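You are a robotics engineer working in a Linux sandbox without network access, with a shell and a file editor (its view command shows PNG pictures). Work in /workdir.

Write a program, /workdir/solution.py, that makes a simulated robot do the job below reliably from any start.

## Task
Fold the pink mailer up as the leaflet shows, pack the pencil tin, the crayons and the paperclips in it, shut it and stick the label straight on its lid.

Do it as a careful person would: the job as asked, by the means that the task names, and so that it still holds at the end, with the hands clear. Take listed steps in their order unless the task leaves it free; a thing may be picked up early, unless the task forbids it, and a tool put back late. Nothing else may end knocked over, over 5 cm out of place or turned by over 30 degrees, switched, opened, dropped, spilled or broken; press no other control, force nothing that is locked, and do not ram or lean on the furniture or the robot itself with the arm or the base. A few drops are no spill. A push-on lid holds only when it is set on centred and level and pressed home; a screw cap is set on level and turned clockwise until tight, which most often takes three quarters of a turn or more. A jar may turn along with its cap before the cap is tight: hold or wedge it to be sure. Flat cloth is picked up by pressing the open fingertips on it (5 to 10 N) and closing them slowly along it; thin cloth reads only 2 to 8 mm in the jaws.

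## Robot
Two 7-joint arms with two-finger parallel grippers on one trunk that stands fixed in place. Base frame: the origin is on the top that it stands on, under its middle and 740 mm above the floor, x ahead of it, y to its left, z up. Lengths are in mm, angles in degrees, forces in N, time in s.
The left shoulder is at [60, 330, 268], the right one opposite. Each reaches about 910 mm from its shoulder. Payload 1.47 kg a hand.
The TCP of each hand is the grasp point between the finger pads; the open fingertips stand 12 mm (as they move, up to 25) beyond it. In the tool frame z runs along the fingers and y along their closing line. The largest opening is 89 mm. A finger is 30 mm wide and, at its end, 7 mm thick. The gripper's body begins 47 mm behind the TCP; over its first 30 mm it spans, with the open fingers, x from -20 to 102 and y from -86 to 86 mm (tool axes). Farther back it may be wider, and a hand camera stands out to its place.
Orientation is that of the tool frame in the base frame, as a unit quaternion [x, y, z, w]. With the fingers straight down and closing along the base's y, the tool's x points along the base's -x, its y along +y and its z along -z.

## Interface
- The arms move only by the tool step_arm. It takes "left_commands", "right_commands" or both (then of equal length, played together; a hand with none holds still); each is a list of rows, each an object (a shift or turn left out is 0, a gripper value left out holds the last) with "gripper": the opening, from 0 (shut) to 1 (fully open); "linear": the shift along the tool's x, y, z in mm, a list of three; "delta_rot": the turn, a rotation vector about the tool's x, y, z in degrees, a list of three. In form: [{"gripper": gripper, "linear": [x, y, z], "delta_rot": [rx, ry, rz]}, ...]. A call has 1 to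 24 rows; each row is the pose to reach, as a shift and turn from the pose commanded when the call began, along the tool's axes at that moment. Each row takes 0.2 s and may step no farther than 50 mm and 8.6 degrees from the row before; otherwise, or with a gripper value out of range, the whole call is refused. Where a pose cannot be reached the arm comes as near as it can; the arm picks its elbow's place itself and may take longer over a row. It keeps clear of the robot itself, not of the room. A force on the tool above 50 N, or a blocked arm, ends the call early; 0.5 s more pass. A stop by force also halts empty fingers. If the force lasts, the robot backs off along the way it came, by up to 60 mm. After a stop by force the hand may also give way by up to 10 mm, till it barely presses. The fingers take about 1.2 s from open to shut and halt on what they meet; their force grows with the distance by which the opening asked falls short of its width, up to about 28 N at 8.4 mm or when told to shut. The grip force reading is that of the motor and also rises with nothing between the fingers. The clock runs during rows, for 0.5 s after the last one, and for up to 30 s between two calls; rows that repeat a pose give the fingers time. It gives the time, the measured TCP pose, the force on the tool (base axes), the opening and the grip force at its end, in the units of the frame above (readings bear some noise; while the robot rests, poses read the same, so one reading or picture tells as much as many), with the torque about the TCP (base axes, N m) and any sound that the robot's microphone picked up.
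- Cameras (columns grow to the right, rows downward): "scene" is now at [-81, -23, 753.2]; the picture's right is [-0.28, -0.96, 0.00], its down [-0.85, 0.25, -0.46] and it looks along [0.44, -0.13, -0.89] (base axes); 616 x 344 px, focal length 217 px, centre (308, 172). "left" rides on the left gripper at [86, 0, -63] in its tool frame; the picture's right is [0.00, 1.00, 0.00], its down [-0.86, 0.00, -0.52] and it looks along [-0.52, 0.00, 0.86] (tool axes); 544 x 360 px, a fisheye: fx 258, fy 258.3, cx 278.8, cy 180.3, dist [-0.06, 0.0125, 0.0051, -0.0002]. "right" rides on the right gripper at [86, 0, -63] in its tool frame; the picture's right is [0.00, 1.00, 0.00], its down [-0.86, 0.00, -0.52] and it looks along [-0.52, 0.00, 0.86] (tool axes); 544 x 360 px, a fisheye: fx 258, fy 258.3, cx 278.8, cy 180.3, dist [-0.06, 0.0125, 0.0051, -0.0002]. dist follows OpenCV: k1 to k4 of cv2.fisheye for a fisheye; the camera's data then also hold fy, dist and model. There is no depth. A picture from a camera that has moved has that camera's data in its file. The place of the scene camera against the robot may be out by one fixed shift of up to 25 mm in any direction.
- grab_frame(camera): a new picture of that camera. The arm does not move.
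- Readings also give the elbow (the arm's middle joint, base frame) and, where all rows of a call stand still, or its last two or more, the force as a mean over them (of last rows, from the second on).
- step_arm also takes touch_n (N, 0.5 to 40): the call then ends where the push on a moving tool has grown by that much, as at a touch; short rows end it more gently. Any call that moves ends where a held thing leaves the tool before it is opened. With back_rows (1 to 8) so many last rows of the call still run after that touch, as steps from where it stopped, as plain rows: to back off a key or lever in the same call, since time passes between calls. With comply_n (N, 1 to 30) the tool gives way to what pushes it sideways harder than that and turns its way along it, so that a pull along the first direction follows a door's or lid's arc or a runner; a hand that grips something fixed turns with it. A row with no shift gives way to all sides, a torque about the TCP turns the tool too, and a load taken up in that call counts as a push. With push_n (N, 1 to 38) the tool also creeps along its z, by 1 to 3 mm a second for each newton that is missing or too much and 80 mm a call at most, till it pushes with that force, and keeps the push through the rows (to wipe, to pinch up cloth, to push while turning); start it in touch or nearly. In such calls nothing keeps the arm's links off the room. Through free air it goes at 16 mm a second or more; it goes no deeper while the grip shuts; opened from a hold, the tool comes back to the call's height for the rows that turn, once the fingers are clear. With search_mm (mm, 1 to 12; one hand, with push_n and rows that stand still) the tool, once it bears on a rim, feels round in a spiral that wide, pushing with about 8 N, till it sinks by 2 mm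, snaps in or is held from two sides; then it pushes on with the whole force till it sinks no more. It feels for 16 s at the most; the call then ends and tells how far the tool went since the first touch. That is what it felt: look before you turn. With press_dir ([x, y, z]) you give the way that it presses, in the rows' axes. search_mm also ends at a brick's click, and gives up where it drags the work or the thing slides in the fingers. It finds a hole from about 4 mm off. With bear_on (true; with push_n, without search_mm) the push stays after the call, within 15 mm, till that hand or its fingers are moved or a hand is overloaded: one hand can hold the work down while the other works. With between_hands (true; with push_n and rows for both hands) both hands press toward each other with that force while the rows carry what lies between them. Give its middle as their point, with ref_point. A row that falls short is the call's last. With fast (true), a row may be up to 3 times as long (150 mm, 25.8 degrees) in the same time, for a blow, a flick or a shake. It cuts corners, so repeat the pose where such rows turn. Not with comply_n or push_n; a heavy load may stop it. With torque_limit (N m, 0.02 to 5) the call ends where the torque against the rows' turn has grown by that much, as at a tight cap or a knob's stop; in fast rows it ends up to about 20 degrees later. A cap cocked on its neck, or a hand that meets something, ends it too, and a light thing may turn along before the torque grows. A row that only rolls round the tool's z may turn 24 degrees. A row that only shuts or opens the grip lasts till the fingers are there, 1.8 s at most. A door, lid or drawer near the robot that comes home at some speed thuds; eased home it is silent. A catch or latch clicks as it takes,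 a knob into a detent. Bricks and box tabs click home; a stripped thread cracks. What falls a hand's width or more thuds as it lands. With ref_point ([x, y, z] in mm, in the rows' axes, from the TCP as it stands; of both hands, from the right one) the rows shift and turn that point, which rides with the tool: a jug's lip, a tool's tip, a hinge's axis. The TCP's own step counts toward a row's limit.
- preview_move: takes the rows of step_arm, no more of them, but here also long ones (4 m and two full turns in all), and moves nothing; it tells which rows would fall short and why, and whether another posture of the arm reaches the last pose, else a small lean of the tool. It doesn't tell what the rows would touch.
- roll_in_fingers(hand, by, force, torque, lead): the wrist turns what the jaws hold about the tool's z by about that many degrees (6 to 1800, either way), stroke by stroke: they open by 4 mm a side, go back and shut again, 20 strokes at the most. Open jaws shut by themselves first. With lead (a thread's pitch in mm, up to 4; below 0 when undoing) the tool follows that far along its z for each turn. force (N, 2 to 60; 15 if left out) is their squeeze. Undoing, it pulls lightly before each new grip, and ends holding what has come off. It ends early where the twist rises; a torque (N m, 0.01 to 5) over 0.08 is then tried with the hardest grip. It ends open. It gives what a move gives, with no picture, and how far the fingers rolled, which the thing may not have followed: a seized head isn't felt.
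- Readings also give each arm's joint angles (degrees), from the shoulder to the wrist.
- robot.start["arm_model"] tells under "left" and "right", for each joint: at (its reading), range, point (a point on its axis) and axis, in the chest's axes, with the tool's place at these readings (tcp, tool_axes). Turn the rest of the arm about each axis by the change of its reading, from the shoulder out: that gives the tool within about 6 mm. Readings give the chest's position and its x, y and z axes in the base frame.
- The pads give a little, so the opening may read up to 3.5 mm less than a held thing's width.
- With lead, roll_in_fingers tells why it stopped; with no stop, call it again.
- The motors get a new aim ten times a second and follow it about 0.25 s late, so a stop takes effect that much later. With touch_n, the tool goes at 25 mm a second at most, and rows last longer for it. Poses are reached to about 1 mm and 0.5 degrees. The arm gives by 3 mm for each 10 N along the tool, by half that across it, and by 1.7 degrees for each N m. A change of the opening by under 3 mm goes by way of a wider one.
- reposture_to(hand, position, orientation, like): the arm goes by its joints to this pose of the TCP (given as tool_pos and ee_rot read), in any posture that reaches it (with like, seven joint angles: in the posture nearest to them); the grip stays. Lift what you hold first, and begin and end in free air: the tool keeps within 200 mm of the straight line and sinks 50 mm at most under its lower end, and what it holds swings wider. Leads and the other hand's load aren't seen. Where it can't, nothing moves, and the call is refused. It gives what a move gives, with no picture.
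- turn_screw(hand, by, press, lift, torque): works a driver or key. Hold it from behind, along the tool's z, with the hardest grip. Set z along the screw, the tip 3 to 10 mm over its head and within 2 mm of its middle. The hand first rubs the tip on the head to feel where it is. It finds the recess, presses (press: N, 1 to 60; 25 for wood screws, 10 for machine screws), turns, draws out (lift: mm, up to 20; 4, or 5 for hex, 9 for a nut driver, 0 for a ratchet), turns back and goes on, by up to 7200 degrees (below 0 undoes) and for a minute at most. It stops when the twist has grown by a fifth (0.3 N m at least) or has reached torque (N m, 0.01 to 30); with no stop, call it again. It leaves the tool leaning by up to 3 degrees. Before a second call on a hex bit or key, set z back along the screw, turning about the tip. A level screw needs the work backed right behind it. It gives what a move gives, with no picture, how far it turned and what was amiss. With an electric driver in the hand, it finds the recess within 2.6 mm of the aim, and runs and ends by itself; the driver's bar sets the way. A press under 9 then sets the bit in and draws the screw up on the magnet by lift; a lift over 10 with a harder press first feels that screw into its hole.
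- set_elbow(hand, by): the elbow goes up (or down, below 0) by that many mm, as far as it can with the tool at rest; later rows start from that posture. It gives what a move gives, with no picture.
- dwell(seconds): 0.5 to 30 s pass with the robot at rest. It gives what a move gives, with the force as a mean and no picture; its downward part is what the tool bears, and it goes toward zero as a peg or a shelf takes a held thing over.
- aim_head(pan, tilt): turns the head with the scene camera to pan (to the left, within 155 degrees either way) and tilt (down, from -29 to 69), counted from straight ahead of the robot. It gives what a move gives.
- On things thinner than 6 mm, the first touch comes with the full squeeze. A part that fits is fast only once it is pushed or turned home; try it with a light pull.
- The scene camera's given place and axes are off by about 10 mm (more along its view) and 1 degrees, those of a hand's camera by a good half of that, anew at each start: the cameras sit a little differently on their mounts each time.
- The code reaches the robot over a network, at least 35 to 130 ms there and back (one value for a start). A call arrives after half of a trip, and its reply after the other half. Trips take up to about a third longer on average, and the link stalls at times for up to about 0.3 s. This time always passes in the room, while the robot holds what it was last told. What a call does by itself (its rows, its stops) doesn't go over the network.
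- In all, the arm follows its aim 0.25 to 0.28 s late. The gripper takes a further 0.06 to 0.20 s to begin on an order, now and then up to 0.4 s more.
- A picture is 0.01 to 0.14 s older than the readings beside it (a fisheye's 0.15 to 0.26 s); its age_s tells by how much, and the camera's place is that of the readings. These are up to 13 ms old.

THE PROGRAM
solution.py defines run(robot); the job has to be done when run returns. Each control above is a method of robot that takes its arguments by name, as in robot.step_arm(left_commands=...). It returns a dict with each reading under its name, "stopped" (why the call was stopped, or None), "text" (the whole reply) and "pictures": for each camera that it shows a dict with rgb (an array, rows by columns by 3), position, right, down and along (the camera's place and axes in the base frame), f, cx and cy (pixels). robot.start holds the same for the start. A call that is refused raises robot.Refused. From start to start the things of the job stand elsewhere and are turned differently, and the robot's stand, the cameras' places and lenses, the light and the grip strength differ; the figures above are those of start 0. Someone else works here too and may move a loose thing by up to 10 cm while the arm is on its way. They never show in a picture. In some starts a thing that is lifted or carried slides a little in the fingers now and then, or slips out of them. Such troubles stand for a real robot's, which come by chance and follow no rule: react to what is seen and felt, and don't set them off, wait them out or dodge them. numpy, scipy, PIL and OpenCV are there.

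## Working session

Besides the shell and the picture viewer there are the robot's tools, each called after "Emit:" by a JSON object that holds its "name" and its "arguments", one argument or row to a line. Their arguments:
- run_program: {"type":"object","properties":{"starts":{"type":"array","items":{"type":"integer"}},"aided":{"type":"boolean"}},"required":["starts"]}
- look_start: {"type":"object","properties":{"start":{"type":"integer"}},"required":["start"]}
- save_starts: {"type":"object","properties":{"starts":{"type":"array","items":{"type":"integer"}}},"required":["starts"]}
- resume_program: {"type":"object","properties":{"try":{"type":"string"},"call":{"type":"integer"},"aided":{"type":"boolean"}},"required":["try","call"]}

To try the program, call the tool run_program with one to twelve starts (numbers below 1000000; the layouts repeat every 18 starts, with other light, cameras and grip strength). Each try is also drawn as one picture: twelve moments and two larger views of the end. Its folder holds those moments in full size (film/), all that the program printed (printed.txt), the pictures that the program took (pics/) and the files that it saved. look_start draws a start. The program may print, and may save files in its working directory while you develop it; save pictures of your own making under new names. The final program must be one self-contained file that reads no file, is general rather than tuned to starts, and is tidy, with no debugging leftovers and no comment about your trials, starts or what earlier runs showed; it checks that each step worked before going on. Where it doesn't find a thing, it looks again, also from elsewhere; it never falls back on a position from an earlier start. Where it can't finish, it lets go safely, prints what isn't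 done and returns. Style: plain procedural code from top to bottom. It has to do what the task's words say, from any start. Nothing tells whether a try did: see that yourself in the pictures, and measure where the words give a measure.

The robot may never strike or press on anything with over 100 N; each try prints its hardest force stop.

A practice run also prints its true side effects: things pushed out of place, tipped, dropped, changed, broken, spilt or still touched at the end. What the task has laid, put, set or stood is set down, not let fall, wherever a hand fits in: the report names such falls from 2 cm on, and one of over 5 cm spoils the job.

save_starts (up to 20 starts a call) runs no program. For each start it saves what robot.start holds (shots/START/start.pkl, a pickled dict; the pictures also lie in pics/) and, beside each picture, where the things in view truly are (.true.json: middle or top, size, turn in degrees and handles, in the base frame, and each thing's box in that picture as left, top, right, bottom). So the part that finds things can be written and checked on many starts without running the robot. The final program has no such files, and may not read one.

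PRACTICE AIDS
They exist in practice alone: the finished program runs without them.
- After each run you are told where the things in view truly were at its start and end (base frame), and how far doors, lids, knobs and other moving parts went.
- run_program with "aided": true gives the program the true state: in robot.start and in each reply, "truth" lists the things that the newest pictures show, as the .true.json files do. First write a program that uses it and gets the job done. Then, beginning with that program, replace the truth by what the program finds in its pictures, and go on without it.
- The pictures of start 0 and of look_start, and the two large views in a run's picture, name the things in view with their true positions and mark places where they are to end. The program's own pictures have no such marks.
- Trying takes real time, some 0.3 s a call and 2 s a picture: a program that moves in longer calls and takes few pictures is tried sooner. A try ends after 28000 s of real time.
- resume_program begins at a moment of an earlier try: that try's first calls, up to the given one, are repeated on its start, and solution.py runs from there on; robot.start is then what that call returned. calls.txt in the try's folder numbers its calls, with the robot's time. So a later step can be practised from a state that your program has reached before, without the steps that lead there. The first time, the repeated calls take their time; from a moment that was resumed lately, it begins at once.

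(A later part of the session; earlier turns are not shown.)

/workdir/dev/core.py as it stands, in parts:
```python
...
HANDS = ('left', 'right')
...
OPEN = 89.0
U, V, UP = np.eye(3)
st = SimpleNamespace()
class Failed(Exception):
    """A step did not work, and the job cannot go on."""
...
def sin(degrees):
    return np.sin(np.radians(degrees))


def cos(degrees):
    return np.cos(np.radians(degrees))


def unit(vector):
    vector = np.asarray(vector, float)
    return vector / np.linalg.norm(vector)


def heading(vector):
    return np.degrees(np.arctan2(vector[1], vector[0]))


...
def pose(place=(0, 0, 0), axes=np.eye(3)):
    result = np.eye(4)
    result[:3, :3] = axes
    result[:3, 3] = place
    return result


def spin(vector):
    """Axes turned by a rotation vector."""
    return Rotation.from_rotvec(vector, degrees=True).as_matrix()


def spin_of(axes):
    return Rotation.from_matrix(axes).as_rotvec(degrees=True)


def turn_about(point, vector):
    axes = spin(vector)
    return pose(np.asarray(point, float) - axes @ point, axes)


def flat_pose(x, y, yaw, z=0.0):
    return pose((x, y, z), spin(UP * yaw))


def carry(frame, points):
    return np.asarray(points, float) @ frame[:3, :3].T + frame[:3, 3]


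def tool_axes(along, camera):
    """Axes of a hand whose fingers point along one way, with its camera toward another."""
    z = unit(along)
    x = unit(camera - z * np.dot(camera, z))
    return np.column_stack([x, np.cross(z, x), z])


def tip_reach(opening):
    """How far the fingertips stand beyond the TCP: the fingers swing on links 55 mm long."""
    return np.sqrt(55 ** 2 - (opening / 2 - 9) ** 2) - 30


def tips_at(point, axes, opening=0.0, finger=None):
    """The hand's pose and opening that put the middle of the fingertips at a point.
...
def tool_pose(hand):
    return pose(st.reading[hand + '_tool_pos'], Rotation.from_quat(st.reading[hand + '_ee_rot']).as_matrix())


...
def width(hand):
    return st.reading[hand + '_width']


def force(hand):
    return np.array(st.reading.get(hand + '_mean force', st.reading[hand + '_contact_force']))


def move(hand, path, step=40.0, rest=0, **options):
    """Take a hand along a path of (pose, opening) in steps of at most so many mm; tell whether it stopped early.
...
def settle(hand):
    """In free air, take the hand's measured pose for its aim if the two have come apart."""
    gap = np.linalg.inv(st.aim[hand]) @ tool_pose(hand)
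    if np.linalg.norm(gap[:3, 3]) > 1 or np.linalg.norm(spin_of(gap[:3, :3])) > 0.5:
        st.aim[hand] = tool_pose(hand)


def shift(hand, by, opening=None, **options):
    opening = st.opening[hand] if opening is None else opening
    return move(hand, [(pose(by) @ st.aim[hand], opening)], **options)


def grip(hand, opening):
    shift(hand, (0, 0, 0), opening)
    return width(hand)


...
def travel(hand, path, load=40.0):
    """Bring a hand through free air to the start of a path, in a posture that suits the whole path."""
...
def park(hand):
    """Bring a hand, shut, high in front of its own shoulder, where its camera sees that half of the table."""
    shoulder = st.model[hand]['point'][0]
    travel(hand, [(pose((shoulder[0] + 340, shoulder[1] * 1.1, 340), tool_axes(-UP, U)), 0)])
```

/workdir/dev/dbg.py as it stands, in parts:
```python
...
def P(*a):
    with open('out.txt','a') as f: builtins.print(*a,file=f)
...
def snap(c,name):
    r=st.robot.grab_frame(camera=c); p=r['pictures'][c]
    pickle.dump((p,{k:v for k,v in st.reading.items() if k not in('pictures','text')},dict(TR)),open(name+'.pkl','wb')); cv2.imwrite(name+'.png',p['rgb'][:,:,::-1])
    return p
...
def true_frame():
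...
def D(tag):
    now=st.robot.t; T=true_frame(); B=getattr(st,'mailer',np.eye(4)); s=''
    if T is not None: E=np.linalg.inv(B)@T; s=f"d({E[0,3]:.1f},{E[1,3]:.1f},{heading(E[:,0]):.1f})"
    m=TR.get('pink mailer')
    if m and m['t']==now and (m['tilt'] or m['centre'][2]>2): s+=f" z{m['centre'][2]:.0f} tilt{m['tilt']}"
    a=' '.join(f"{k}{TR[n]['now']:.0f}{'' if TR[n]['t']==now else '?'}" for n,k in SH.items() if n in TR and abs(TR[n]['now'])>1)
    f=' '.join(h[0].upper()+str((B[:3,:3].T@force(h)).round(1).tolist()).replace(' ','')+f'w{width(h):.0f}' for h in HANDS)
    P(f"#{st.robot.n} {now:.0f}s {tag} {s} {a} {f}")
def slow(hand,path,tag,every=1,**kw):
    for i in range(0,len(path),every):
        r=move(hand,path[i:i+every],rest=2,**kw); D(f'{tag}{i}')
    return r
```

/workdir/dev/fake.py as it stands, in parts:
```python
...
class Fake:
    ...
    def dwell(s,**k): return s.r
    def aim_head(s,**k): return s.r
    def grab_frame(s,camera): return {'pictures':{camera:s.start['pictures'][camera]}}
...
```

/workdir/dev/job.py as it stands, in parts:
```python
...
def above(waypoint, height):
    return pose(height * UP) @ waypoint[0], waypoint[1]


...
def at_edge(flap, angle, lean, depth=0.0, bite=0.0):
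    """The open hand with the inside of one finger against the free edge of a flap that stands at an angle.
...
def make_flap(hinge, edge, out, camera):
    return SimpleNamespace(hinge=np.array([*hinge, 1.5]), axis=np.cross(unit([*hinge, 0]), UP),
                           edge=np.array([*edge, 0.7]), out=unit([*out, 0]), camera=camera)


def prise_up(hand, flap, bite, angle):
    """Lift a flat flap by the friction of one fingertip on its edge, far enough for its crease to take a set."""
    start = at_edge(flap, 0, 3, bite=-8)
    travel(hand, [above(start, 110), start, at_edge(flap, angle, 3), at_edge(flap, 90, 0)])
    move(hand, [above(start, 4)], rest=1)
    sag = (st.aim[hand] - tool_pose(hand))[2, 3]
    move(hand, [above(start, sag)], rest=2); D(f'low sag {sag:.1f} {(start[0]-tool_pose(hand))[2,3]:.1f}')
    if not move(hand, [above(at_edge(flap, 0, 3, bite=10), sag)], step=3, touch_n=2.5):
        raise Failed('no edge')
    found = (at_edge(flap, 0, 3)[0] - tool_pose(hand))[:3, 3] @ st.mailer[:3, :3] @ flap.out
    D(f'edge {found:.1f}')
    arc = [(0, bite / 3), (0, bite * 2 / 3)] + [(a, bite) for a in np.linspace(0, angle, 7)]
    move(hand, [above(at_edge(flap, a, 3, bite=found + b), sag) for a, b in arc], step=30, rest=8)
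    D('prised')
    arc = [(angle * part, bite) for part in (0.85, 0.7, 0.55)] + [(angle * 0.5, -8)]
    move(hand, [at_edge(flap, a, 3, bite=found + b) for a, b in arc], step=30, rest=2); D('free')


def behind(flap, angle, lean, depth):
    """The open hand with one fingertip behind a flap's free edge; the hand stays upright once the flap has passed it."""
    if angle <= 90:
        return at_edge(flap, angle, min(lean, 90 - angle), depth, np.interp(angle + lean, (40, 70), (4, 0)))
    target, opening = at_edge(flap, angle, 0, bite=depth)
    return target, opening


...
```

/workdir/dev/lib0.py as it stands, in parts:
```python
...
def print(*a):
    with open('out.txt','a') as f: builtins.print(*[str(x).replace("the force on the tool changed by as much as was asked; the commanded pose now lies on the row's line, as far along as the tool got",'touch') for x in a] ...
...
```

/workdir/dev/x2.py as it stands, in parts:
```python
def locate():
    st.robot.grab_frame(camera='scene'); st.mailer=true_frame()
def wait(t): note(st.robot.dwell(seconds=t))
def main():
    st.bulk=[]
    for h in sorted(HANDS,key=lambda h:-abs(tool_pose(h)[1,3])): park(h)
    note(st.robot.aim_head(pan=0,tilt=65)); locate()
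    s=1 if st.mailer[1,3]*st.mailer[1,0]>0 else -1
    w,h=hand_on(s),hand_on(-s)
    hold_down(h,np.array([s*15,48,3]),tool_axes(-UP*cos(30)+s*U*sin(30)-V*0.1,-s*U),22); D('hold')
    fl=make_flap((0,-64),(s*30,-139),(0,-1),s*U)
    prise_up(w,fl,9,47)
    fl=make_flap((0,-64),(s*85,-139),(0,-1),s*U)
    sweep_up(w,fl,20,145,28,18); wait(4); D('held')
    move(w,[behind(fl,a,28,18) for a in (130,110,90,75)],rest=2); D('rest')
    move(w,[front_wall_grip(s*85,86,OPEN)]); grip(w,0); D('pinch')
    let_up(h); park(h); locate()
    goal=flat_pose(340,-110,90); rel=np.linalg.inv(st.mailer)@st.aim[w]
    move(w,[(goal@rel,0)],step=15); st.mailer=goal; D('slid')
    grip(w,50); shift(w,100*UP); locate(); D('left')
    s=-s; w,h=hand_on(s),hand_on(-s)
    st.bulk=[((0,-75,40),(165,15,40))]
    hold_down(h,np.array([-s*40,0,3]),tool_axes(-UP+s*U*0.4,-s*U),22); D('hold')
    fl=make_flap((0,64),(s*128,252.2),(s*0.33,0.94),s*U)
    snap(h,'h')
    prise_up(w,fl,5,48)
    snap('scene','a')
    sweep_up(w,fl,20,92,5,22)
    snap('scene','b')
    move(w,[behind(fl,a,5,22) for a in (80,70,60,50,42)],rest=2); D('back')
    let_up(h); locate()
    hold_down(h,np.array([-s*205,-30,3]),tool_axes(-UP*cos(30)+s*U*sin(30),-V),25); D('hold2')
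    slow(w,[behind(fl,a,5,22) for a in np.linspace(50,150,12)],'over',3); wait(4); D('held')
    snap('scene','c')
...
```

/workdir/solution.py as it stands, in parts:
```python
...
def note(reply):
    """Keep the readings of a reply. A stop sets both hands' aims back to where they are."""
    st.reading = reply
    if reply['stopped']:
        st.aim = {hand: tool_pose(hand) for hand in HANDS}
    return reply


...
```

View /workdir/pics/b.png

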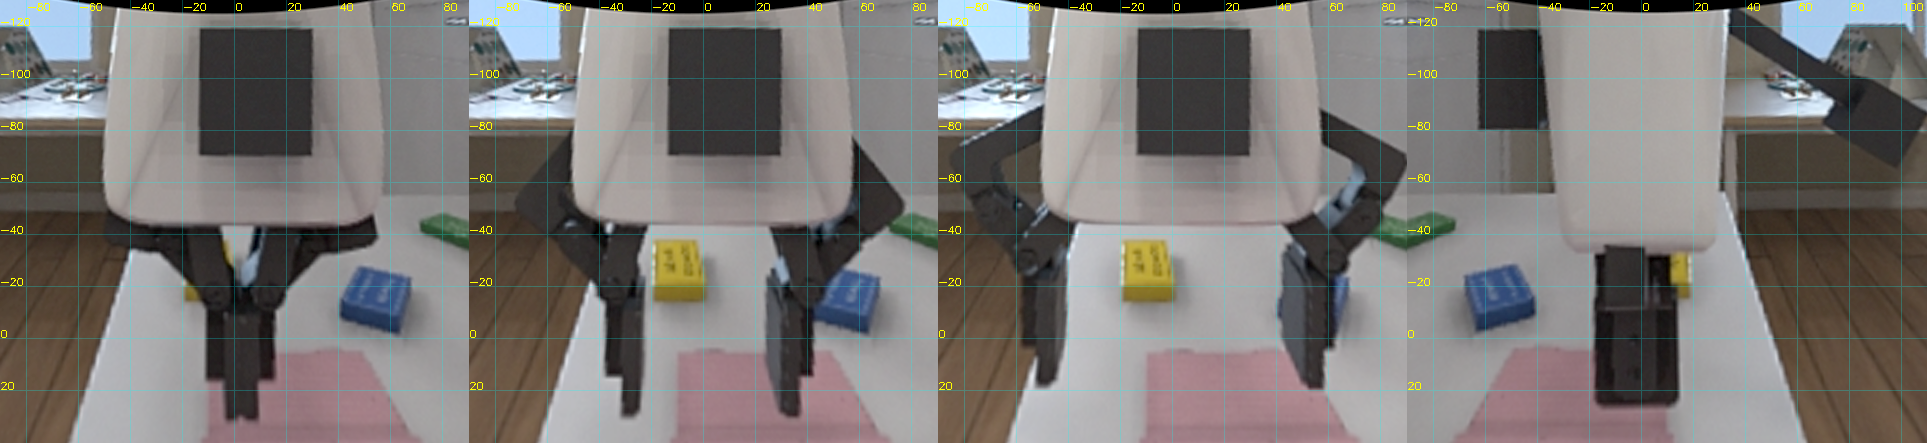

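```bash
cd /workdir && sed -i 's/flat_pose(340,-110,90)/flat_pose(372,-125,90)/; s/(s\*128,252.2)/(s*128,247.3)/; s/prise_up(w,fl,5,48)/prise_up(w,fl,6,48)/; s/sweep_up(w,fl,20,145,28,18)/sweep_up(w,fl,20,143,28,18)/' dev/x2.py && ./b core job dbg x2
```

```text
14:49:22
```

Emit:
{"name": "run_program", "arguments": {
  "starts": [0],
  "aided": true
}}

```text
start 0: the program ran to its end; ended at 73 s after 39 calls; force stops 0; side effects: order box is still touched; picture: runs/022_start0/film.png
truly, at the start (base frame, mm): pink mailer middle [274.0, -97.0, 2.0], turned 91.0 degrees; pencil tin middle [30.0, -553.0, 8.0], turned -59.0 degrees; pink mailer inside top [270.0, -97.0, 3.0], turned 91.0 degrees; crayons middle [338.0, -481.0, 9.0], turned -88.0 degrees; paperclips middle [189.0, -430.0, 8.0], turned 61.0 degrees; label middle [266.0, 286.0, 75.0], turned 62.0 degrees; pink mailer front wall middle [376.0, -94.0, 2.0], turned to 0.0 degrees (shut 90.0, open 0.0); pink mailer right front ear middle [371.0, 39.0, 2.0], turned to -0.0 degrees (shut 90.0, open 0.0); pink mailer right outer wall middle [271.0, 49.0, 2.0], turned to -0.0 degrees (shut 90.0, open 0.0); pink mailer left front ear middle [378.0, -228.0, 2.0], turned to -0.0 degrees (shut 90.0, open 0.0); pink mailer right wall top middle [270.0, 90.0, 2.0], turned to 0.0 degrees (shut 90.0, open 0.0); pink mailer right inner wall middle [269.0, 130.0, 2.0], turned to 0.0 degrees (shut 90.0, open 0.0); pink mailer left outer wall middle [278.0, -243.0, 2.0], turned to -0.0 degrees (shut 90.0, open 0.0); pink mailer back wall middle [173.0, -100.0, 2.0], turned to -0.0 degrees (shut 90.0, open 0.0); pink mailer right back ear middle [171.0, 34.0, 2.0], turned to 0.0 degrees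 (shut 90.0, open 0.0); pink mailer left wall top middle [279.0, -284.0, 2.0], turned to 0.0 degrees (shut 90.0, open 0.0)
truly, at the end (base frame, mm): pink mailer middle [274.0, -96.0, 2.0], turned 91.0 degrees; pencil tin middle [30.0, -553.0, 8.0], turned -59.0 degrees; pink mailer inside top [270.0, -96.0, 3.0], turned 91.0 degrees; crayons middle [338.0, -481.0, 9.0], turned -88.0 degrees; paperclips middle [189.0, -430.0, 8.0], turned 61.0 degrees; label middle [266.0, 286.0, 75.0], turned 62.0 degrees; pink mailer left outer wall middle [278.0, -242.0, 2.0], turned to 0.0 degrees (shut 90.0, open 0.0); pink mailer back wall middle [173.0, -99.0, 2.0], turned to 0.0 degrees (shut 90.0, open 0.0); pink mailer front wall middle [376.0, -93.0, 2.0], turned to 0.0 degrees (shut 90.0, open 0.0); pink mailer left back ear middle [178.0, -232.0, 2.0], turned to 0.0 degrees (shut 90.0, open 0.0); pink mailer left front ear middle [378.0, -227.0, 2.0], turned to 0.0 degrees (shut 90.0, open 0.0); pink mailer left wall top middle [279.0, -283.0, 2.0], turned to -0.0 degrees (shut 90.0, open 0.0); pink mailer left inner wall middle [280.0, -323.0, 2.0], turned to -0.0 degrees (shut 90.0, open 0.0); pink mailer right outer wall middle [271.0, 50.0, 2.0], turned to 0.0 degrees (shut 90.0, open 0.0); pink mailer lid middle [73.0, -101.0, 2.0], turned to -0.0 degrees (shut 90.0, open 0.0); pink mailer right back ear middle [171.0, 35.0, 2.0], turned to 0.0 degrees (shut 90.0, open 0.0)
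truly, parts that move: pink mailer front wall turns from 90 (shut) to 0 (open) degrees: 0 at the start, 0 to 0 on the way, 0 at the end; pink mailer right front ear turns from 90 (shut) to 0 (open) degrees: -0 at the start, -0 to -0 on the way, 0 at the end; pink mailer right outer wall turns from 90 (shut) to 0 (open) degrees: -0 at the start, -0 to -0 on the way, 0 at the end; pink mailer left front ear turns from 90 (shut) to 0 (open) degrees: -0 at the start, -0 to -0 on the way, 0 at the end; pink mailer right wall top turns from 90 (shut) to 0 (open) degrees: 0 at the start, 0 to 0 on the way, -0 at the end; pink mailer right inner wall turns from 90 (shut) to 0 (open) degrees: 0 at the start, 0 to 0 on the way, 0 at the end; pink mailer left outer wall turns from 90 (shut) to 0 (open) degrees: -0 at the start, -0 to -0 on the way, 0 at the end; pink mailer back wall turns from 90 (shut) to 0 (open) degrees: -0 at the start, -0 to -0 on the way, 0 at the end
```

```bash
cd /workdir && ./o
```

```text
14:52
runs/022_start0
#10 20s hold d(-0.5,-0.8,-0.2)  L[2.9,1.2,19.5]w0 R[0.0,-0.0,-0.0]w0
#14 28s low sag -0.8 0.2 d(-0.5,-0.8,-0.2)  L[1.8,1.4,22.9]w0 R[0.2,-0.0,0.0]w88
#15 28s edge -7.4 d(-0.5,-0.8,-0.2)  L[0.8,2.2,24.0]w0 R[-0.6,-0.5,0.4]w89
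#16 32s prised d(-0.5,-0.8,-0.2)  L[1.7,1.2,22.7]w0 R[-0.2,0.2,0.2]w88
#17 34s free d(-0.5,-0.8,-0.2)  L[1.7,1.7,23.1]w0 R[-0.4,-0.1,0.1]w88
#18 36s behind d(-0.5,-0.8,-0.2)  L[1.9,1.3,22.8]w0 R[0.1,-0.2,-0.3]w88
#19 38s sweep0 d(-0.5,-0.8,-0.2)  L[1.4,1.4,22.8]w0 R[0.3,0.2,0.2]w88
#20 40s sweep4 d(-0.5,-0.8,-0.2)  L[1.6,1.4,22.7]w0 R[0.1,0.2,0.0]w88
#21 42s sweep8 d(-0.5,-0.8,-0.2)  L[1.6,1.5,22.8]w0 R[0.1,0.0,0.1]w88
#22 46s held d(-0.5,-0.8,-0.2)  L[1.6,1.4,23.0]w0 R[0.1,-0.0,0.1]w88
#23 48s rest d(-0.5,-0.8,-0.2)  L[1.6,1.7,22.9]w0 R[-0.3,-0.6,-0.0]w88
#25 51s pinch d(-0.5,-0.8,-0.2)  L[1.5,1.3,22.9]w0 R[-0.2,0.1,-0.1]w0
#30 59s slid d(29.2,98.0,1.6)  L[0.5,0.4,-0.6]w0 R[0.4,-0.1,0.3]w0
#33 62s left d(-0.0,0.0,-0.0)  L[-0.4,-0.2,0.7]w0 R[-0.6,-0.1,0.3]w50
#38 73s hold d(-0.2,0.0,0.1)  L[-0.0,0.2,-0.0]w0 R[-0.0,2.5,21.1]w0
Traceback (most recent call last):
  File "solution.py", line 483, in run
    try: main()
         ~~~~^^
  File "solution.py", line 540, in main
    prise_up(w,fl,6,48)
    ~~~~~~~~^^^^^^^^^^^
  File "solution.py", line 409, in prise_up
    travel(hand, [above(start, 110), start, at_edge(flap, angle, 3), at_edge(flap, 90, 0)])
    ~~~~~~^^^^^^^^^^^^^^^^^^^^^^^^^^^^^^^^^^^^^^^^^^^^^^^^^^^^^^^^^^^^^^^^^^^^^^^^^^^^^^^^^
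  File "solution.py", line 333, in travel
    raise Failed(f'the {hand} hand cannot reach its work')
<run_path>.Failed: the left hand cannot reach its work

end 72.9 real 113 cpu 1
```

```bash
cd /workdir && python - <<'E'
s=open('dev/job.py').read()
a=s.index('def prise_up'); b=s.index('def behind')
s=s[:a]+'''def prise_up(hand, flap, newtons, angle):
    """Lift a flat flap by the friction of one fingertip on its edge, far enough for its crease to take a set."""
    start = at_edge(flap, 0, 3, bite=-8)
    travel(hand, [above(start, 110), start, at_edge(flap, angle, 3), at_edge(flap, 90, 0)])
    move(hand, [above(start, 4)], rest=1)
    sag = (st.aim[hand] - tool_pose(hand))[2, 3]
    move(hand, [above(start, sag)])
    bite, push = -1, 0
    while push < newtons - 0.7:
        bite += np.clip((newtons - push) / 1.5, 1, 4)
        if bite > 20:
            raise Failed('no edge')
        move(hand, [above(at_edge(flap, 0, 3, bite=bite), sag)], step=4, rest=4)
        push = force(hand) @ st.mailer[:3, :3] @ flap.out; D(f'bite {bite:.1f}')
    slow(hand, [above(at_edge(flap, a, 3, bite=bite), sag) for a in np.linspace(0, angle, 8)], 'prise', 4, step=30)
    wait(1)
    arc = [(angle * part, bite) for part in (0.85, 0.7, 0.55)] + [(angle * 0.5, -8)]
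    move(hand, [at_edge(flap, a, 3, bite=b) for a, b in arc], step=30, rest=2); D('free')


'''+s[b:]
open('dev/job.py','w').write(s)
E
sed -i 's/prise_up(w,fl,9,47)/prise_up(w,fl,12,47)/; s/prise_up(w,fl,6,48)/prise_up(w,fl,5.5,48)/' dev/x2.py; ./b core job dbg x2
```

```text
14:52:23
```

Emit:
{"name": "run_program", "arguments": {
  "starts": [0],
  "aided": true
}}

```text
start 0: the program ran to its end; ended at 125 s after 74 calls; force stops 0; side effects: order box left inner is still touched; picture: runs/023_start0/film.png
truly, at the start (base frame, mm): pink mailer middle [274.0, -97.0, 2.0], turned 91.0 degrees; pencil tin middle [30.0, -553.0, 8.0], turned -59.0 degrees; pink mailer inside top [270.0, -97.0, 3.0], turned 91.0 degrees; crayons middle [338.0, -481.0, 9.0], turned -88.0 degrees; paperclips middle [189.0, -430.0, 8.0], turned 61.0 degrees; label middle [266.0, 286.0, 75.0], turned 62.0 degrees; pink mailer front wall middle [376.0, -94.0, 2.0], turned to 0.0 degrees (shut 90.0, open 0.0); pink mailer right front ear middle [371.0, 39.0, 2.0], turned to -0.0 degrees (shut 90.0, open 0.0); pink mailer right outer wall middle [271.0, 49.0, 2.0], turned to -0.0 degrees (shut 90.0, open 0.0); pink mailer left front ear middle [378.0, -228.0, 2.0], turned to -0.0 degrees (shut 90.0, open 0.0); pink mailer right wall top middle [270.0, 90.0, 2.0], turned to 0.0 degrees (shut 90.0, open 0.0); pink mailer right inner wall middle [269.0, 130.0, 2.0], turned to 0.0 degrees (shut 90.0, open 0.0); pink mailer left outer wall middle [278.0, -243.0, 2.0], turned to -0.0 degrees (shut 90.0, open 0.0); pink mailer back wall middle [173.0, -100.0, 2.0], turned to -0.0 degrees (shut 90.0, open 0.0); pink mailer right back ear middle [171.0, 34.0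, 2.0], turned to 0.0 degrees (shut 90.0, open 0.0); pink mailer left wall top middle [279.0, -284.0, 2.0], turned to 0.0 degrees (shut 90.0, open 0.0)
truly, at the end (base frame, mm): pink mailer middle [371.0, -126.0, 2.0], turned 90.0 degrees; pencil tin middle [30.0, -553.0, 8.0], turned -59.0 degrees; pink mailer inside top [367.0, -126.0, 3.0], turned 90.0 degrees; crayons middle [338.0, -481.0, 9.0], turned -88.0 degrees; paperclips middle [189.0, -430.0, 8.0], turned 61.0 degrees; label middle [266.0, 286.0, 75.0], turned 62.0 degrees; pink mailer left inner wall middle [369.0, -353.0, 1.0], turned to 0.8 degrees (shut 90.0, open 0.0); pink mailer left wall top middle [370.0, -313.0, 1.0], turned to -0.7 degrees (shut 90.0, open 0.0); pink mailer left outer wall middle [370.0, -272.0, 2.0], turned to -0.0 degrees (shut 90.0, open 0.0); pink mailer left front ear middle [441.0, -260.0, 37.0], turned to -0.8 degrees (shut 90.0, open 0.0); pink mailer left back ear middle [270.0, -259.0, 2.0], turned to 0.3 degrees (shut 90.0, open 0.0); pink mailer right back ear middle [272.0, 9.0, 2.0], turned to 0.0 degrees (shut 90.0, open 0.0); pink mailer right outer wall middle [372.0, 20.0, 2.0], turned to 0.0 degrees (shut 90.0, open 0.0); pink mailer right front ear middle [444.0, 8.0, 37.0], turned to -0.8 degrees (shut 90.0, open 0.0); pink mailer right wall top middle [373.0, 61.0, 2.0], turned to -0.0 degrees (shut 90.0, open 0.0); pink mailer right inner wall middle [373.0, 101.0, 2.0], turned to -0.0 degrees (shut 90.0, open 0.0)
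truly, parts that move: pink mailer front wall turns from 90 (shut) to 0 (open) degrees: 0 at the start, 0 to 137.6 on the way, 78.9 at the end; pink mailer right front ear turns from 90 (shut) to 0 (open) degrees: -0 at the start, -0.9 to -0 on the way, -0.8 at the end; pink mailer right outer wall turns from 90 (shut) to 0 (open) degrees: -0 at the start, -0 to 0.2 on the way, 0 at the end; pink mailer left front ear turns from 90 (shut) to 0 (open) degrees: -0 at the start, -5.5 to -0 on the way, -0.8 at the end; pink mailer right wall top turns from 90 (shut) to 0 (open) degrees: 0 at the start, 0 to 0 on the way, -0 at the end; pink mailer right inner wall turns from 90 (shut) to 0 (open) degrees: 0 at the start, 0 to 0 on the way, -0 at the end; pink mailer left outer wall turns from 90 (shut) to 0 (open) degrees: -0 at the start, -0 to 0.3 on the way, -0 at the end; pink mailer back wall turns from 90 (shut) to 0 (open) degrees: -0 at the start, -0 to 1.7 on the way, -0 at the end
```

```bash
cd /workdir && ./o
```

```text
14:56
runs/023_start0
#10 20s hold d(-0.7,-0.8,-0.2)  L[2.9,1.7,19.5]w0 R[-0.0,0.1,-0.0]w0
#15 29s bite 3.0 d(-0.7,-0.8,-0.2) F1 L[1.6,1.4,22.9]w0 R[-1.1,-5.9,-0.3]w89
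#16 31s bite 7.0 d(-0.7,-0.8,-0.3) F3 L[1.7,1.5,22.9]w0 R[-0.9,-10.6,-0.1]w89
#17 32s bite 8.0 d(-0.9,0.0,-0.5) F3 L[1.7,1.8,23.4]w0 R[-1.5,-12.1,-0.1]w89
#18 34s prise0 d(-1.0,0.8,-0.4) F19 L[1.5,2.3,22.1]w0 R[-2.2,-11.2,-0.4]w89
#19 36s prise4 d(-1.0,0.8,-0.4) F44 L[1.3,2.7,20.8]w0 R[-1.4,-7.6,2.6]w89
#21 39s free d(-1.0,1.0,-0.5) F21 L[1.2,2.3,21.0]w0 R[0.0,0.0,0.1]w88
#22 41s behind d(-1.0,1.0,-0.5) F21 L[1.4,2.4,20.9]w0 R[0.0,0.1,-0.2]w88
#23 43s sweep0 d(-1.0,1.0,-0.5) z3 tilt2 F49 B2 L[1.9,2.7,22.2]w0 R[1.6,-3.6,-0.8]w89
#24 45s sweep4 d(-1.0,1.0,-0.5) F96 L[0.8,2.6,21.2]w0 R[-1.0,-3.8,-0.9]w89
#25 47s sweep8 d(-1.0,1.0,-0.5) F137 -fe-4 L[0.9,2.6,21.0]w0 R[-1.7,-3.5,5.8]w89
#26 51s held d(-1.0,1.0,-0.5) F138 -fe-6 L[1.0,2.5,21.0]w0 R[-0.9,-4.5,4.0]w89
#27 53s rest d(-1.0,1.0,-0.5) F79 L[1.2,2.6,20.8]w0 R[0.5,0.3,0.4]w88
#29 56s pinch d(-1.0,1.0,-0.5) F85 L[0.8,2.5,20.9]w0 R[0.3,0.9,0.6]w3
#34 64s slid d(0.2,1.0,0.0) F86 L[-0.9,-0.2,0.2]w0 R[0.1,0.7,0.1]w3
#37 67s left d(0.0,0.0,0.0) F79 L[0.1,-0.1,0.8]w0 R[0.8,-0.3,-0.7]w50
#42 74s hold d(0.0,-0.8,-0.1) F79 L[-0.0,-0.1,-0.1]w0 R[-0.5,3.5,20.1]w0
#48 84s bite 2.7 d(0.0,-1.0,0.0) F79 L[1.0,4.3,3.3]w89 R[-0.2,2.2,22.3]w0
#49 86s bite 3.7 d(0.0,-1.0,0.0) F79 L[1.9,6.2,2.2]w89 R[-0.3,2.2,22.3]w0
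#50 88s prise0 d(-0.3,-1.2,-0.3) F79 +w1 L[0.2,-0.1,0.1]w89 R[-0.5,1.2,21.7]w0
#51 90s prise4 d(-0.3,-1.2,-0.3) F79 +w1 L[0.2,-0.4,0.2]w89 R[-0.7,1.0,22.2]w0
#53 93s free d(-0.3,-1.2,-0.3) F79 +w1 L[0.1,0.1,0.1]w89 R[-0.3,1.6,21.7]w0
#55 94s behind d(-0.3,-1.2,-0.3) F79 +w1 L[-0.1,-0.1,-0.2]w89 R[-0.6,1.2,21.9]w0
#56 96s sweep0 d(-0.3,-1.2,-0.3) F79 +w1 L[0.3,0.0,0.1]w89 R[-0.7,1.2,21.8]w0
#57 98s sweep4 d(-0.2,-1.2,-0.4) F79 +w1 L[-0.1,-0.5,0.0]w89 R[-0.8,1.1,21.7]w0
#58 100s sweep8 d(-0.2,-1.2,-0.4) F79 +w1? L[0.2,-0.2,-0.1]w89 R[-0.6,0.9,21.8]w0
#60 102s back d(-0.3,-1.2,-0.3) F79 +w1 L[-0.4,0.1,-0.2]w89 R[0.2,0.1,20.9]w0
#67 112s hold2 d(-0.0,0.0,0.0) F79? +w1 L[-0.1,-0.1,0.0]w89 R[0.4,2.8,21.6]w0
#68 114s over0 d(-0.0,0.0,0.0) F79? +w1 L[0.1,-0.2,0.0]w89 R[-0.3,1.4,25.7]w0
#69 115s over3 d(-0.0,-0.0,0.1) F79 +w1? L[-0.1,-0.1,-0.2]w89 R[-0.2,1.4,25.7]w0
#70 117s over6 d(-0.0,-0.0,0.1) F79 +w1? L[-0.4,-0.1,-0.2]w89 R[-0.1,1.4,25.3]w0
#71 118s over9 d(-0.0,-0.0,0.1) F79 +w1? L[0.0,-0.2,-0.3]w89 R[-0.1,1.1,25.4]w0
#72 123s held d(-0.0,-0.0,0.1) F79 +w1? L[-0.1,-0.1,0.0]w89 R[-0.1,1.3,25.4]w0
#74 125s rest d(-0.1,-0.0,0.1) F79? +w1? L[0.1,0.5,0.4]w89 R[-0.4,1.2,25.4]w0
end 125.4 real 193 cpu 1
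```

```bash
cd /workdir && cat > dev/x3.py <<'E'
def main():
    st.bulk=[]; locate(); s=1; w='left'; P(st.mailer[:2,3],heading(st.mailer[:,0]))
    fl=make_flap((0,64),(s*128,247.3),(s*0.33,0.94),s*U)
    def tip(): P('   ',(np.linalg.inv(st.mailer)@tool_pose(w)@[0,-44.5,12,1]).round(1)[:3],(np.linalg.inv(st.mailer)@st.aim[w]@[0,-44.5,12,1]).round(1)[:3], spin_of(st.aim[w][:3,:3].T@tool_pose(w)[:3,:3]).round(2))
    tip()
    for b in (-4,2,4,5):
        move(w,[above(at_edge(fl,0,3,bite=b),0.3)],step=5,rest=4); D(f'b {b}'); tip()
    for a in (0.5,1,2,4,7,10,15,20,30,40,48):
        move(w,[at_edge(fl,a,3,bite=5)],step=15,rest=2); D(f'a {a}'); tip()
E
./b core job dbg x3
```

```text
14:57:43
```

Emit:
{"name": "resume_program", "arguments": {
  "try": "023_start0",
  "call": 46,
  "aided": true
}}

```text
start 0: the program ran to its end; ended at 82 s after 0 calls; force stops 0; side effects: order box is still touched; picture: runs/024_start0/film.png
truly, at the start (base frame, mm): pink mailer middle [274.0, -97.0, 2.0], turned 91.0 degrees; pencil tin middle [30.0, -553.0, 8.0], turned -59.0 degrees; pink mailer inside top [270.0, -97.0, 3.0], turned 91.0 degrees; crayons middle [338.0, -481.0, 9.0], turned -88.0 degrees; paperclips middle [189.0, -430.0, 8.0], turned 61.0 degrees; label middle [266.0, 286.0, 75.0], turned 62.0 degrees; pink mailer front wall middle [376.0, -94.0, 2.0], turned to 0.0 degrees (shut 90.0, open 0.0); pink mailer right front ear middle [371.0, 39.0, 2.0], turned to -0.0 degrees (shut 90.0, open 0.0); pink mailer right outer wall middle [271.0, 49.0, 2.0], turned to -0.0 degrees (shut 90.0, open 0.0); pink mailer left front ear middle [378.0, -228.0, 2.0], turned to -0.0 degrees (shut 90.0, open 0.0); pink mailer right wall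 top middle [270.0, 90.0, 2.0], turned to 0.0 degrees (shut 90.0, open 0.0); pink mailer right inner wall middle [269.0, 130.0, 2.0], turned to 0.0 degrees (shut 90.0, open 0.0); pink mailer left outer wall middle [278.0, -243.0, 2.0], turned to -0.0 degrees (shut 90.0, open 0.0); pink mailer back wall middle [173.0, -100.0, 2.0], turned to -0.0 degrees (shut 90.0, open 0.0); pink mailer right back ear middle [171.0, 34.0, 2.0], turned to 0.0 degrees (shut 90.0, open 0.0); pink mailer left wall top middle [279.0, -284.0, 2.0], turned to 0.0 degrees (shut 90.0, open 0.0)
truly, at the end (base frame, mm): pink mailer middle [372.0, -125.0, 2.0], turned 90.0 degrees; pencil tin middle [30.0, -553.0, 8.0], turned -59.0 degrees; pink mailer inside top [368.0, -125.0, 3.0], turned 90.0 degrees; crayons middle [338.0, -481.0, 9.0], turned -88.0 degrees; paperclips middle [189.0, -430.0, 8.0], turned 61.0 degrees; label middle [266.0, 286.0, 75.0], turned 62.0 degrees; pink mailer right lid wing middle [170.0, 0.0, 2.0], turned to 0.0 degrees (shut 90.0, open 0.0); pink mailer front wall middle [443.0, -125.0, 38.0], turned to 79.1 degrees (shut 90.0, open 0.0); pink mailer left outer wall middle [372.0, -271.0, 2.0], turned to 0.3 degrees (shut 90.0, open 0.0); pink mailer left front ear middle [443.0, -259.0, 37.0], turned to -0.9 degrees (shut 90.0, open 0.0); pink mailer right back ear middle [271.0, 9.0, 2.0], turned to 0.0 degrees (shut 90.0, open 0.0); pink mailer back wall middle [270.0, -125.0, 2.0], turned to 0.0 degrees (shut 90.0, open 0.0); pink mailer lid middle [170.0, -125.0, 2.0], turned to -0.0 degrees (shut 90.0, open 0.0); pink mailer left back ear middle [271.0, -259.0, 2.0], turned to 0.3 degrees (shut 90.0, open 0.0); pink mailer left wall top middle [371.0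, -312.0, 2.0], turned to 0.0 degrees (shut 90.0, open 0.0); pink mailer tuck flap middle [74.0, -125.0, 2.0], turned to -0.0 degrees (shut 90.0, open 0.0)
truly, parts that move: pink mailer front wall turns from 90 (shut) to 0 (open) degrees: 0 at the start, 0 to 137.6 on the way, 79.1 at the end; pink mailer right front ear turns from 90 (shut) to 0 (open) degrees: -0 at the start, -0.9 to -0 on the way, -0.9 at the end; pink mailer right outer wall turns from 90 (shut) to 0 (open) degrees: -0 at the start, -0 to 0.2 on the way, 0 at the end; pink mailer left front ear turns from 90 (shut) to 0 (open) degrees: -0 at the start, -5.5 to -0 on the way, -0.9 at the end; pink mailer right wall top turns from 90 (shut) to 0 (open) degrees: 0 at the start, 0 to 0 on the way, -0 at the end; pink mailer right inner wall turns from 90 (shut) to 0 (open) degrees: 0 at the start, 0 to 0 on the way, 0 at the end; pink mailer left outer wall turns from 90 (shut) to 0 (open) degrees: -0 at the start, -0 to 0.3 on the way, 0.3 at the end; pink mailer back wall turns from 90 (shut) to 0 (open) degrees: -0 at the start, -0 to 1.7 on the way, 0 at the end
```

```bash
cd /workdir && ./o
```

```text
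15:00
runs/024_start0
Traceback (most recent call last):
  File "solution.py", line 485, in run
    try: main()
         ~~~~^^
  File "solution.py", line 518, in main
    st.bulk=[]; locate(); s=1; w='left'; P(st.mailer[:2,3],heading(st.mailer[:,0]))
                ^^^^^^
NameError: name 'locate' is not defined. Did you mean: 'locals'?

end 81.7 real 0 cpu 0
```

```bash
cd /workdir && sed -i '1,3d' dev/x2.py && cat >> dev/dbg.py <<'E'
def locate():
    st.robot.grab_frame(camera='scene'); st.mailer=true_frame()
def wait(t): note(st.robot.dwell(seconds=t))
E
cat > b <<'E'
#!/bin/bash
cd /workdir; f=""; for x in "$@"; do f="$f dev/$x.py"; done; cat $f > solution.py; python dev/lint.py; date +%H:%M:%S
E
cat > dev/lint.py <<'E'
import symtable,builtins
src=open('/workdir/solution.py').read(); top=symtable.symtable(src,'s','exec')
G={s.get_name() for s in top.get_symbols() if s.is_assigned() or s.is_imported()}|set(dir(builtins))
def walk(t):
    for s in t.get_symbols():
        if s.is_global() and s.is_referenced() and s.get_name() not in G: print('UNDEFINED',s.get_name(),'in',t.get_name())
    for c in t.get_children(): walk(c)
walk(top)
E
./b core job dbg x3
```

```text
15:00:26
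```

Emit:
{"name": "resume_program", "arguments": {
  "try": "023_start0",
  "call": 46,
  "aided": true
}}

```text
start 0: the program ran to its end; ended at 103 s after 16 calls; force stops 0; side effects: order box is still touched; picture: runs/025_start0/film.png
truly, at the start (base frame, mm): pink mailer middle [274.0, -97.0, 2.0], turned 91.0 degrees; pencil tin middle [30.0, -553.0, 8.0], turned -59.0 degrees; pink mailer inside top [270.0, -97.0, 3.0], turned 91.0 degrees; crayons middle [338.0, -481.0, 9.0], turned -88.0 degrees; paperclips middle [189.0, -430.0, 8.0], turned 61.0 degrees; label middle [266.0, 286.0, 75.0], turned 62.0 degrees; pink mailer front wall middle [376.0, -94.0, 2.0], turned to 0.0 degrees (shut 90.0, open 0.0); pink mailer right front ear middle [371.0, 39.0, 2.0], turned to -0.0 degrees (shut 90.0, open 0.0); pink mailer right outer wall middle [271.0, 49.0, 2.0], turned to -0.0 degrees (shut 90.0, open 0.0); pink mailer left front ear middle [378.0, -228.0, 2.0], turned to -0.0 degrees (shut 90.0, open 0.0); pink mailer right wall top middle [270.0, 90.0, 2.0], turned to 0.0 degrees (shut 90.0, open 0.0); pink mailer right inner wall middle [269.0, 130.0, 2.0], turned to 0.0 degrees (shut 90.0, open 0.0); pink mailer left outer wall middle [278.0, -243.0, 2.0], turned to -0.0 degrees (shut 90.0, open 0.0); pink mailer back wall middle [173.0, -100.0, 2.0], turned to -0.0 degrees (shut 90.0, open 0.0); pink mailer right back ear middle [171.0, 34.0, 2.0], turned to 0.0 degrees (shut 90.0, open 0.0); pink mailer left wall top middle [279.0, -284.0, 2.0], turned to 0.0 degrees (shut 90.0, open 0.0)
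truly, at the end (base frame, mm): pink mailer middle [372.0, -125.0, 2.0], turned 90.0 degrees; pencil tin middle [30.0, -553.0, 8.0], turned -59.0 degrees; pink mailer inside top [368.0, -125.0, 3.0], turned 90.0 degrees; crayons middle [338.0, -481.0, 9.0], turned -88.0 degrees; paperclips middle [189.0, -430.0, 8.0], turned 61.0 degrees; label middle [266.0, 286.0, 75.0], turned 62.0 degrees; pink mailer front wall middle [444.0, -126.0, 38.0], turned to 79.0 degrees (shut 90.0, open 0.0); pink mailer left outer wall middle [372.0, -271.0, 2.0], turned to 0.2 degrees (shut 90.0, open 0.0); pink mailer left front ear middle [443.0, -259.0, 37.0], turned to -0.8 degrees (shut 90.0, open 0.0); pink mailer back wall middle [271.0, -125.0, 2.0], turned to 0.5 degrees (shut 90.0, open 0.0); pink mailer left back ear middle [272.0, -259.0, 2.0], turned to 0.3 degrees (shut 90.0, open 0.0); pink mailer left wall top middle [372.0, -312.0, 2.0], turned to -0.0 degrees (shut 90.0, open 0.0); pink mailer right back ear middle [273.0, 9.0, 2.0], turned to 0.0 degrees (shut 90.0, open 0.0); pink mailer right lid wing middle [171.0, 1.0, 2.0], turned to 0.7 degrees (shut 90.0, open 0.0); pink mailer left inner wall middle [371.0, -352.0, 2.0], turned to -0.0 degrees (shut 90.0, open 0.0); pink mailer right front ear middle [444.0, 8.0, 37.0], turned to -0.8 degrees (shut 90.0, open 0.0)
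truly, parts that move: pink mailer front wall turns from 90 (shut) to 0 (open) degrees: 0 at the start, 0 to 79.1 on the way, 79 at the end; pink mailer right front ear turns from 90 (shut) to 0 (open) degrees: -0 at the start, -0.8 to -0 on the way, -0.8 at the end; pink mailer right outer wall turns from 90 (shut) to 0 (open) degrees: -0 at the start, -0 to -0 on the way, -0 at the end; pink mailer left front ear turns from 90 (shut) to 0 (open) degrees: -0 at the start, -0.9 to -0 on the way, -0.8 at the end; pink mailer right wall top turns from 90 (shut) to 0 (open) degrees: 0 at the start, 0 to 0 on the way, 0 at the end; pink mailer right inner wall turns from 90 (shut) to 0 (open) degrees: 0 at the start, 0 to 0 on the way, 0 at the end; pink mailer left outer wall turns from 90 (shut) to 0 (open) degrees: -0 at the start, -0 to 0.3 on the way, 0.2 at the end; pink mailer back wall turns from 90 (shut) to 0 (open) degrees: -0 at the start, -0 to 9.4 on the way, 0.5 at the end
```

```bash
cd /workdir && ./o
```

```text
15:01
runs/025_start0
[ 372. -125.] 89.99999999999999
    [130.7 254.9   5.4] [130.7 254.9   5.4] [0. 0. 0.]
#2 84s b -4 d(0.0,0.0,0.0) F79 L[-0.2,0.0,-0.0]w89 R[-0.0,2.0,22.1]w0
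    [129.3 251.7   0.7] [129.3 251.1   1. ] [-0.02  0.1   0.29]
#3 85s b 2 d(0.0,0.0,0.0) F79 L[0.9,2.6,0.4]w89 R[-0.4,2.2,22.5]w0
    [127.5 246.8   0.6] [127.3 245.4   1. ] [0.14 0.07 0.45]
#4 87s b 4 d(0.0,0.0,0.0) F79 L[2.1,6.0,1.7]w89 R[0.0,2.0,22.2]w0
    [127.7 246.4   0.5] [126.7 243.5   1. ] [0.32 0.2  0.55]
#5 88s b 5 d(0.0,0.0,0.0) F79 L[2.1,6.8,2.6]w89 R[-0.5,1.8,22.4]w0
    [127.9 245.9   0.5] [126.3 242.6   1. ] [0.32 0.2  0.55]
#6 90s a 0.5 d(0.0,0.0,0.0) F79 L[3.0,6.2,0.5]w89 R[-0.6,1.4,22.0]w0
    [128.1 245.5   0.6] [126.3 242.6   2.3] [0.58 0.24 0.46]
#7 91s a 1 d(0.0,0.0,0.0) F79 L[2.7,4.6,0.1]w89 R[-0.3,1.2,22.2]w0
    [127.9 245.5   2. ] [126.3 242.6   3.8] [0.42 0.28 0.46]
#8 92s a 2 d(0.0,0.0,0.0) F79 L[2.3,4.5,-0.1]w89 R[-0.6,1.4,22.1]w0
    [128.2 245.4   4.9] [126.3 242.5   6.9] [ 0.37 -0.04  0.57]
#9 93s a 4 d(0.0,0.0,0.0) F79 B2 L2 L[2.2,4.0,-0.3]w89 R[-0.3,1.1,22.0]w0
    [127.9 245.   10.9] [126.3 242.2  13.2] [0.47 0.06 0.36]
#10 94s a 7 d(-0.2,0.0,0.0) F79 B4 L3 L[2.5,3.9,-0.1]w89 R[-0.5,1.5,21.9]w0
    [127.9 244.   20.2] [126.3 241.3  22.5] [0.09 0.22 0.59]
#11 95s a 10 d(-0.5,-0.1,-0.1) F79 B6 L5 +w1 L[2.9,3.9,0.3]w89 R[-0.9,1.1,21.4]w0
    [127.9 242.7  29.2] [126.3 240.   31.7] [0.07 0.09 0.44]
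#12 97s a 15 d(-0.5,-0.1,-0.1) F79 B9 L7 +w2 L[1.9,4.4,0.1]w89 R[-0.8,1.1,21.8]w0
    [127.6 239.3  44.8] [126.3 236.7  47. ] [0.18 0.16 0.67]
#13 98s a 20 d(-0.5,-0.1,-0.1) F79 L[0.0,0.5,0.0]w89 R[-0.7,0.9,21.9]w0
    [126.2 232.8  60.7] [126.3 232.1  61.8] [-0.1  -0.07  0.49]
#14 100s a 30 d(-0.5,-0.1,-0.1) F79 L[0.2,-0.1,0.3]w89 R[-0.8,1.1,21.9]w0
    [125.8 220.2  89.3] [126.3 219.1  90.1] [0.16 0.06 0.35]
#15 101s a 40 d(-0.5,-0.1,-0.1) F79 L[0.1,-0.3,-0.2]w89 R[-0.7,0.6,22.0]w0
    [126.  202.5 115.3] [126.3 201.3 115.7] [-0.03 -0.13  0.25]
#16 102s a 48 d(-0.5,-0.1,-0.1) F79 L[0.2,0.2,-0.1]w89 R[-0.8,1.0,21.7]w0
    [126.1 184.9 133.5] [126.3 184.1 133.7] [ 0.13 -0.21  0.2 ]
end 102.5 real 26 cpu 0
```

```bash
cd /workdir
cat > dev/job.py <<'E'

# ---------------------------------------------------------------- folding

FRONT, BACK = np.array([0, -64, 1.5]), np.array([0, 64, 1.5])


def mailer_blocks():
    return [(st.mailer @ frame, half, 0) for frame, half in st.bulk]


def on_mailer(*path):
    return [(st.mailer @ target, opening) for target, opening in path]


def above(waypoint, height):
    return pose(height * UP) @ waypoint[0], waypoint[1]


def leaning(toward, angle, camera):
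    """Axes of a hand that points down, with its wrist leaning toward one side."""
    return spin(np.cross(UP, unit(toward)) * angle) @ tool_axes(-UP, camera)


def hand_on(side):
    """The hand that works at the mailer's +u end (side 1) or its -u end (side -1)."""
    return 'left' if side * st.mailer[1, 0] > 0 else 'right'


def fingertips(hand):
    return carry(tool_pose(hand), (0, 0, tip_reach(width(hand))))


def pushing(point, normal, axes, thick=7):
    """The shut hand with the nearest corner of its fingertips at a point of a panel that faces along normal."""
    across = normal @ axes[:, :2]
    middle = point + axes[:, :2] @ (np.clip(2 * across, -1, 1) * (15, thick))
    return tips_at(middle + normal * (abs(across) @ (15, thick) - (middle - point) @ normal), axes)


def hold_down(hand, spot, axes, newtons):
    """Press on the mailer with shut fingers, and keep pressing."""
    down, = on_mailer(pushing(np.array([*spot, 3]), UP, axes))
    travel(hand, [above(down, 130), down])
    move(hand, [above(down, 3)])
    shift(hand, (0, 0, 0), rest=7, push_n=newtons, bear_on=True, comply_n=2, press_dir=(-axes[2]).tolist())


def let_up(hand, height=130):
    shift(hand, 25 * UP, step=12)
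    settle(hand)
    shift(hand, (height - 25) * UP)


def at_edge(flap, angle, lean, depth=0.0, bite=0.0):
    """The open hand with the inside of one finger against the free edge of a flap that stands at an angle.

    The finger leans outward, reaches past the edge by depth and aims into it by bite.
    """
    axes = leaning(flap.out, angle + lean, flap.camera)
    target, opening = tips_at(flap.edge - bite * flap.out + depth * axes[:, 2], axes, OPEN,
                              spin(-flap.axis * (angle + lean)) @ flap.out)
    return st.mailer @ turn_about(flap.hinge, flap.axis * angle) @ target, opening


def make_flap(hinge, edge, camera):
    out = unit(hinge * [1, 1, 0])
    return SimpleNamespace(hinge=hinge, axis=np.cross(out, UP), edge=np.array([*edge, 0.7]), out=out, camera=camera)


def prise_up(hand, flap, newtons, angle):
    """Lift a flat flap by one fingertip that pushes on its edge, far enough for its crease to take a set."""
    start = at_edge(flap, 0, 3, bite=-8)
    travel(hand, [above(start, 110), start, at_edge(flap, angle, 3), at_edge(flap, 90, 0)])
    move(hand, [above(start, 4)], rest=1)
    sag = (st.aim[hand] - tool_pose(hand))[2, 3]
    move(hand, [above(start, sag)])
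    bite, push = -1, 0
    while push < newtons - 1:
        bite += np.clip((newtons - push) / 1.3, 1, 5)
        if bite > 20:
            raise Failed('no edge')
        move(hand, [above(at_edge(flap, 0, 3, bite=bite), sag)], step=4, rest=4)
        push = force(hand) @ st.mailer[:3, :3] @ flap.out; D(f'bite {bite:.1f}')
    move(hand, [above(at_edge(flap, a, 3, bite=bite), sag) for a in np.linspace(0, angle, 8)], step=30, rest=6); D('prised')
    arc = [(angle * part, bite) for part in (0.85, 0.7, 0.55)] + [(angle * 0.5, -8)]
    move(hand, [at_edge(flap, a, 3, bite=b) for a, b in arc], step=30)


def behind(flap, angle, lean, depth):
    """The open hand with one fingertip behind a flap's free edge; the hand stays upright once the flap has passed it."""
    if angle <= 90:
        return at_edge(flap, angle, min(lean, 90 - angle), depth, np.interp(angle + lean, (40, 70), (4, 0)))
    return at_edge(flap, angle, 0, bite=depth)


def sweep_up(hand, flap, start, end, lean, depth):
    away = st.mailer[:3, :3] @ flap.out
    clear = pose(14 * away) @ behind(flap, start, lean, depth)[0], OPEN
    move(hand, [above(clear, 25), clear] + [behind(flap, angle, lean, depth) for angle in np.linspace(start, end, 9)], step=25)


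def on_front_wall(u, opening, lean):
    """The hand with the upright front wall between its fingers, leaning toward the nearer end."""
    end = np.sign(u) * U
    return st.mailer @ tips_at((u, -64, 46), leaning(end, lean, end), 3)[0], opening
E
cat > dev/x2.py <<'E'
def main():
    st.bulk=[]
    for h in sorted(HANDS,key=lambda h:-abs(tool_pose(h)[1,3])): park(h)
    note(st.robot.aim_head(pan=0,tilt=65)); locate()
    s=1 if st.mailer[1,3]*st.mailer[1,0]>0 else -1
    near,far=hand_on(s),hand_on(-s)
    hold_down(far,(s*20,95),leaning(-s*U,25,-s*U),22); D('hold')
    fl=make_flap(FRONT,(s*30,-139),s*U)
    prise_up(near,fl,12,47)
    fl=make_flap(FRONT,(s*60,-139),s*U)
    sweep_up(near,fl,20,90,20,20); D('up')
    move(near,[on_front_wall(s*60,g,10) if g==0 else (pose(st.mailer[:3,1]*(g/2-2))@on_front_wall(s*60,g,10)[0],g) for g in (75,60,45,30,15,0)],rest=5); D('pinch')
    rel=np.linalg.inv(st.mailer)@st.aim[near]
    def lifted(a): return st.mailer@pose(128*np.array([0,1-cos(a),sin(a)]))@rel,0
    slow(near,[lifted(a) for a in np.linspace(7,70,10)],'lift',5); wait(2); D('lifted'); snap('scene','a')
    move(near,[lifted(a) for a in (60,50,40,34)]); D('lowered')
    let_up(far); park(far)
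    st.mailer=flat_pose(372,-125,90)
    move(near,[lifted(34)],step=15); D('slid')
    move(near,[lifted(a) for a in (25,15,7,0)],rest=2); D('down')
    grip(near,60); shift(near,100*UP); D('left')
    st.bulk=[(pose((0,-85,40)),(165,25,40)),(turn_about(BACK,U*35)@pose((0,198,0)),(162,134,10))]
    hold_down(near,(s*185,0),leaning(s*U,30,-V),30); D('hold2')
    fl=make_flap(BACK,(-s*132,251),-s*U)
    path=[behind(fl,a,5,d) for a,d in zip(np.linspace(25,150,16),np.linspace(35,20,16))]
    travel(far,[above(path[0],90),*path[::3]])
    move(far,path[:1]); D('behind'); snap('scene','b')
    slow(far,path[1:],'over',3); wait(4); D('held')
    snap('scene','c')
    move(far,path[:5:-1],rest=2); D('rest')
E
./b core job dbg x2 && python dev/fake.py 0 | cut -c1-150 | grep -v '^#'
```

```text
15:04:47
rep right [ 400. -363.  340.] [ -5. -27.  -0. 124.  -0.  83.  -5.]
rep left [400. 363. 340.] [ -5. -27.  -0. 124.  -0.  83.  -5.]
rep left [ 180. -121.  161.] [ 115.   17.  -56.  117. -137.  -38.  -57.]
rep right [ 378. -124.  125.] [ 32.  -7.   1. 142.   2.  47. 119.]
Traceback (most recent call last):
  File "/workdir/solution.py", line 493, in run
    try: main()
         ~~~~^^
  File "/workdir/solution.py", line 536, in main
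    prise_up(near,fl,12,47)
    ~~~~~~~~^^^^^^^^^^^^^^^
  File "/workdir/solution.py", line 428, in prise_up
    raise Failed('no edge')
solution.Failed: no edge

end 16.99999999999998 real 1 cpu 1
```

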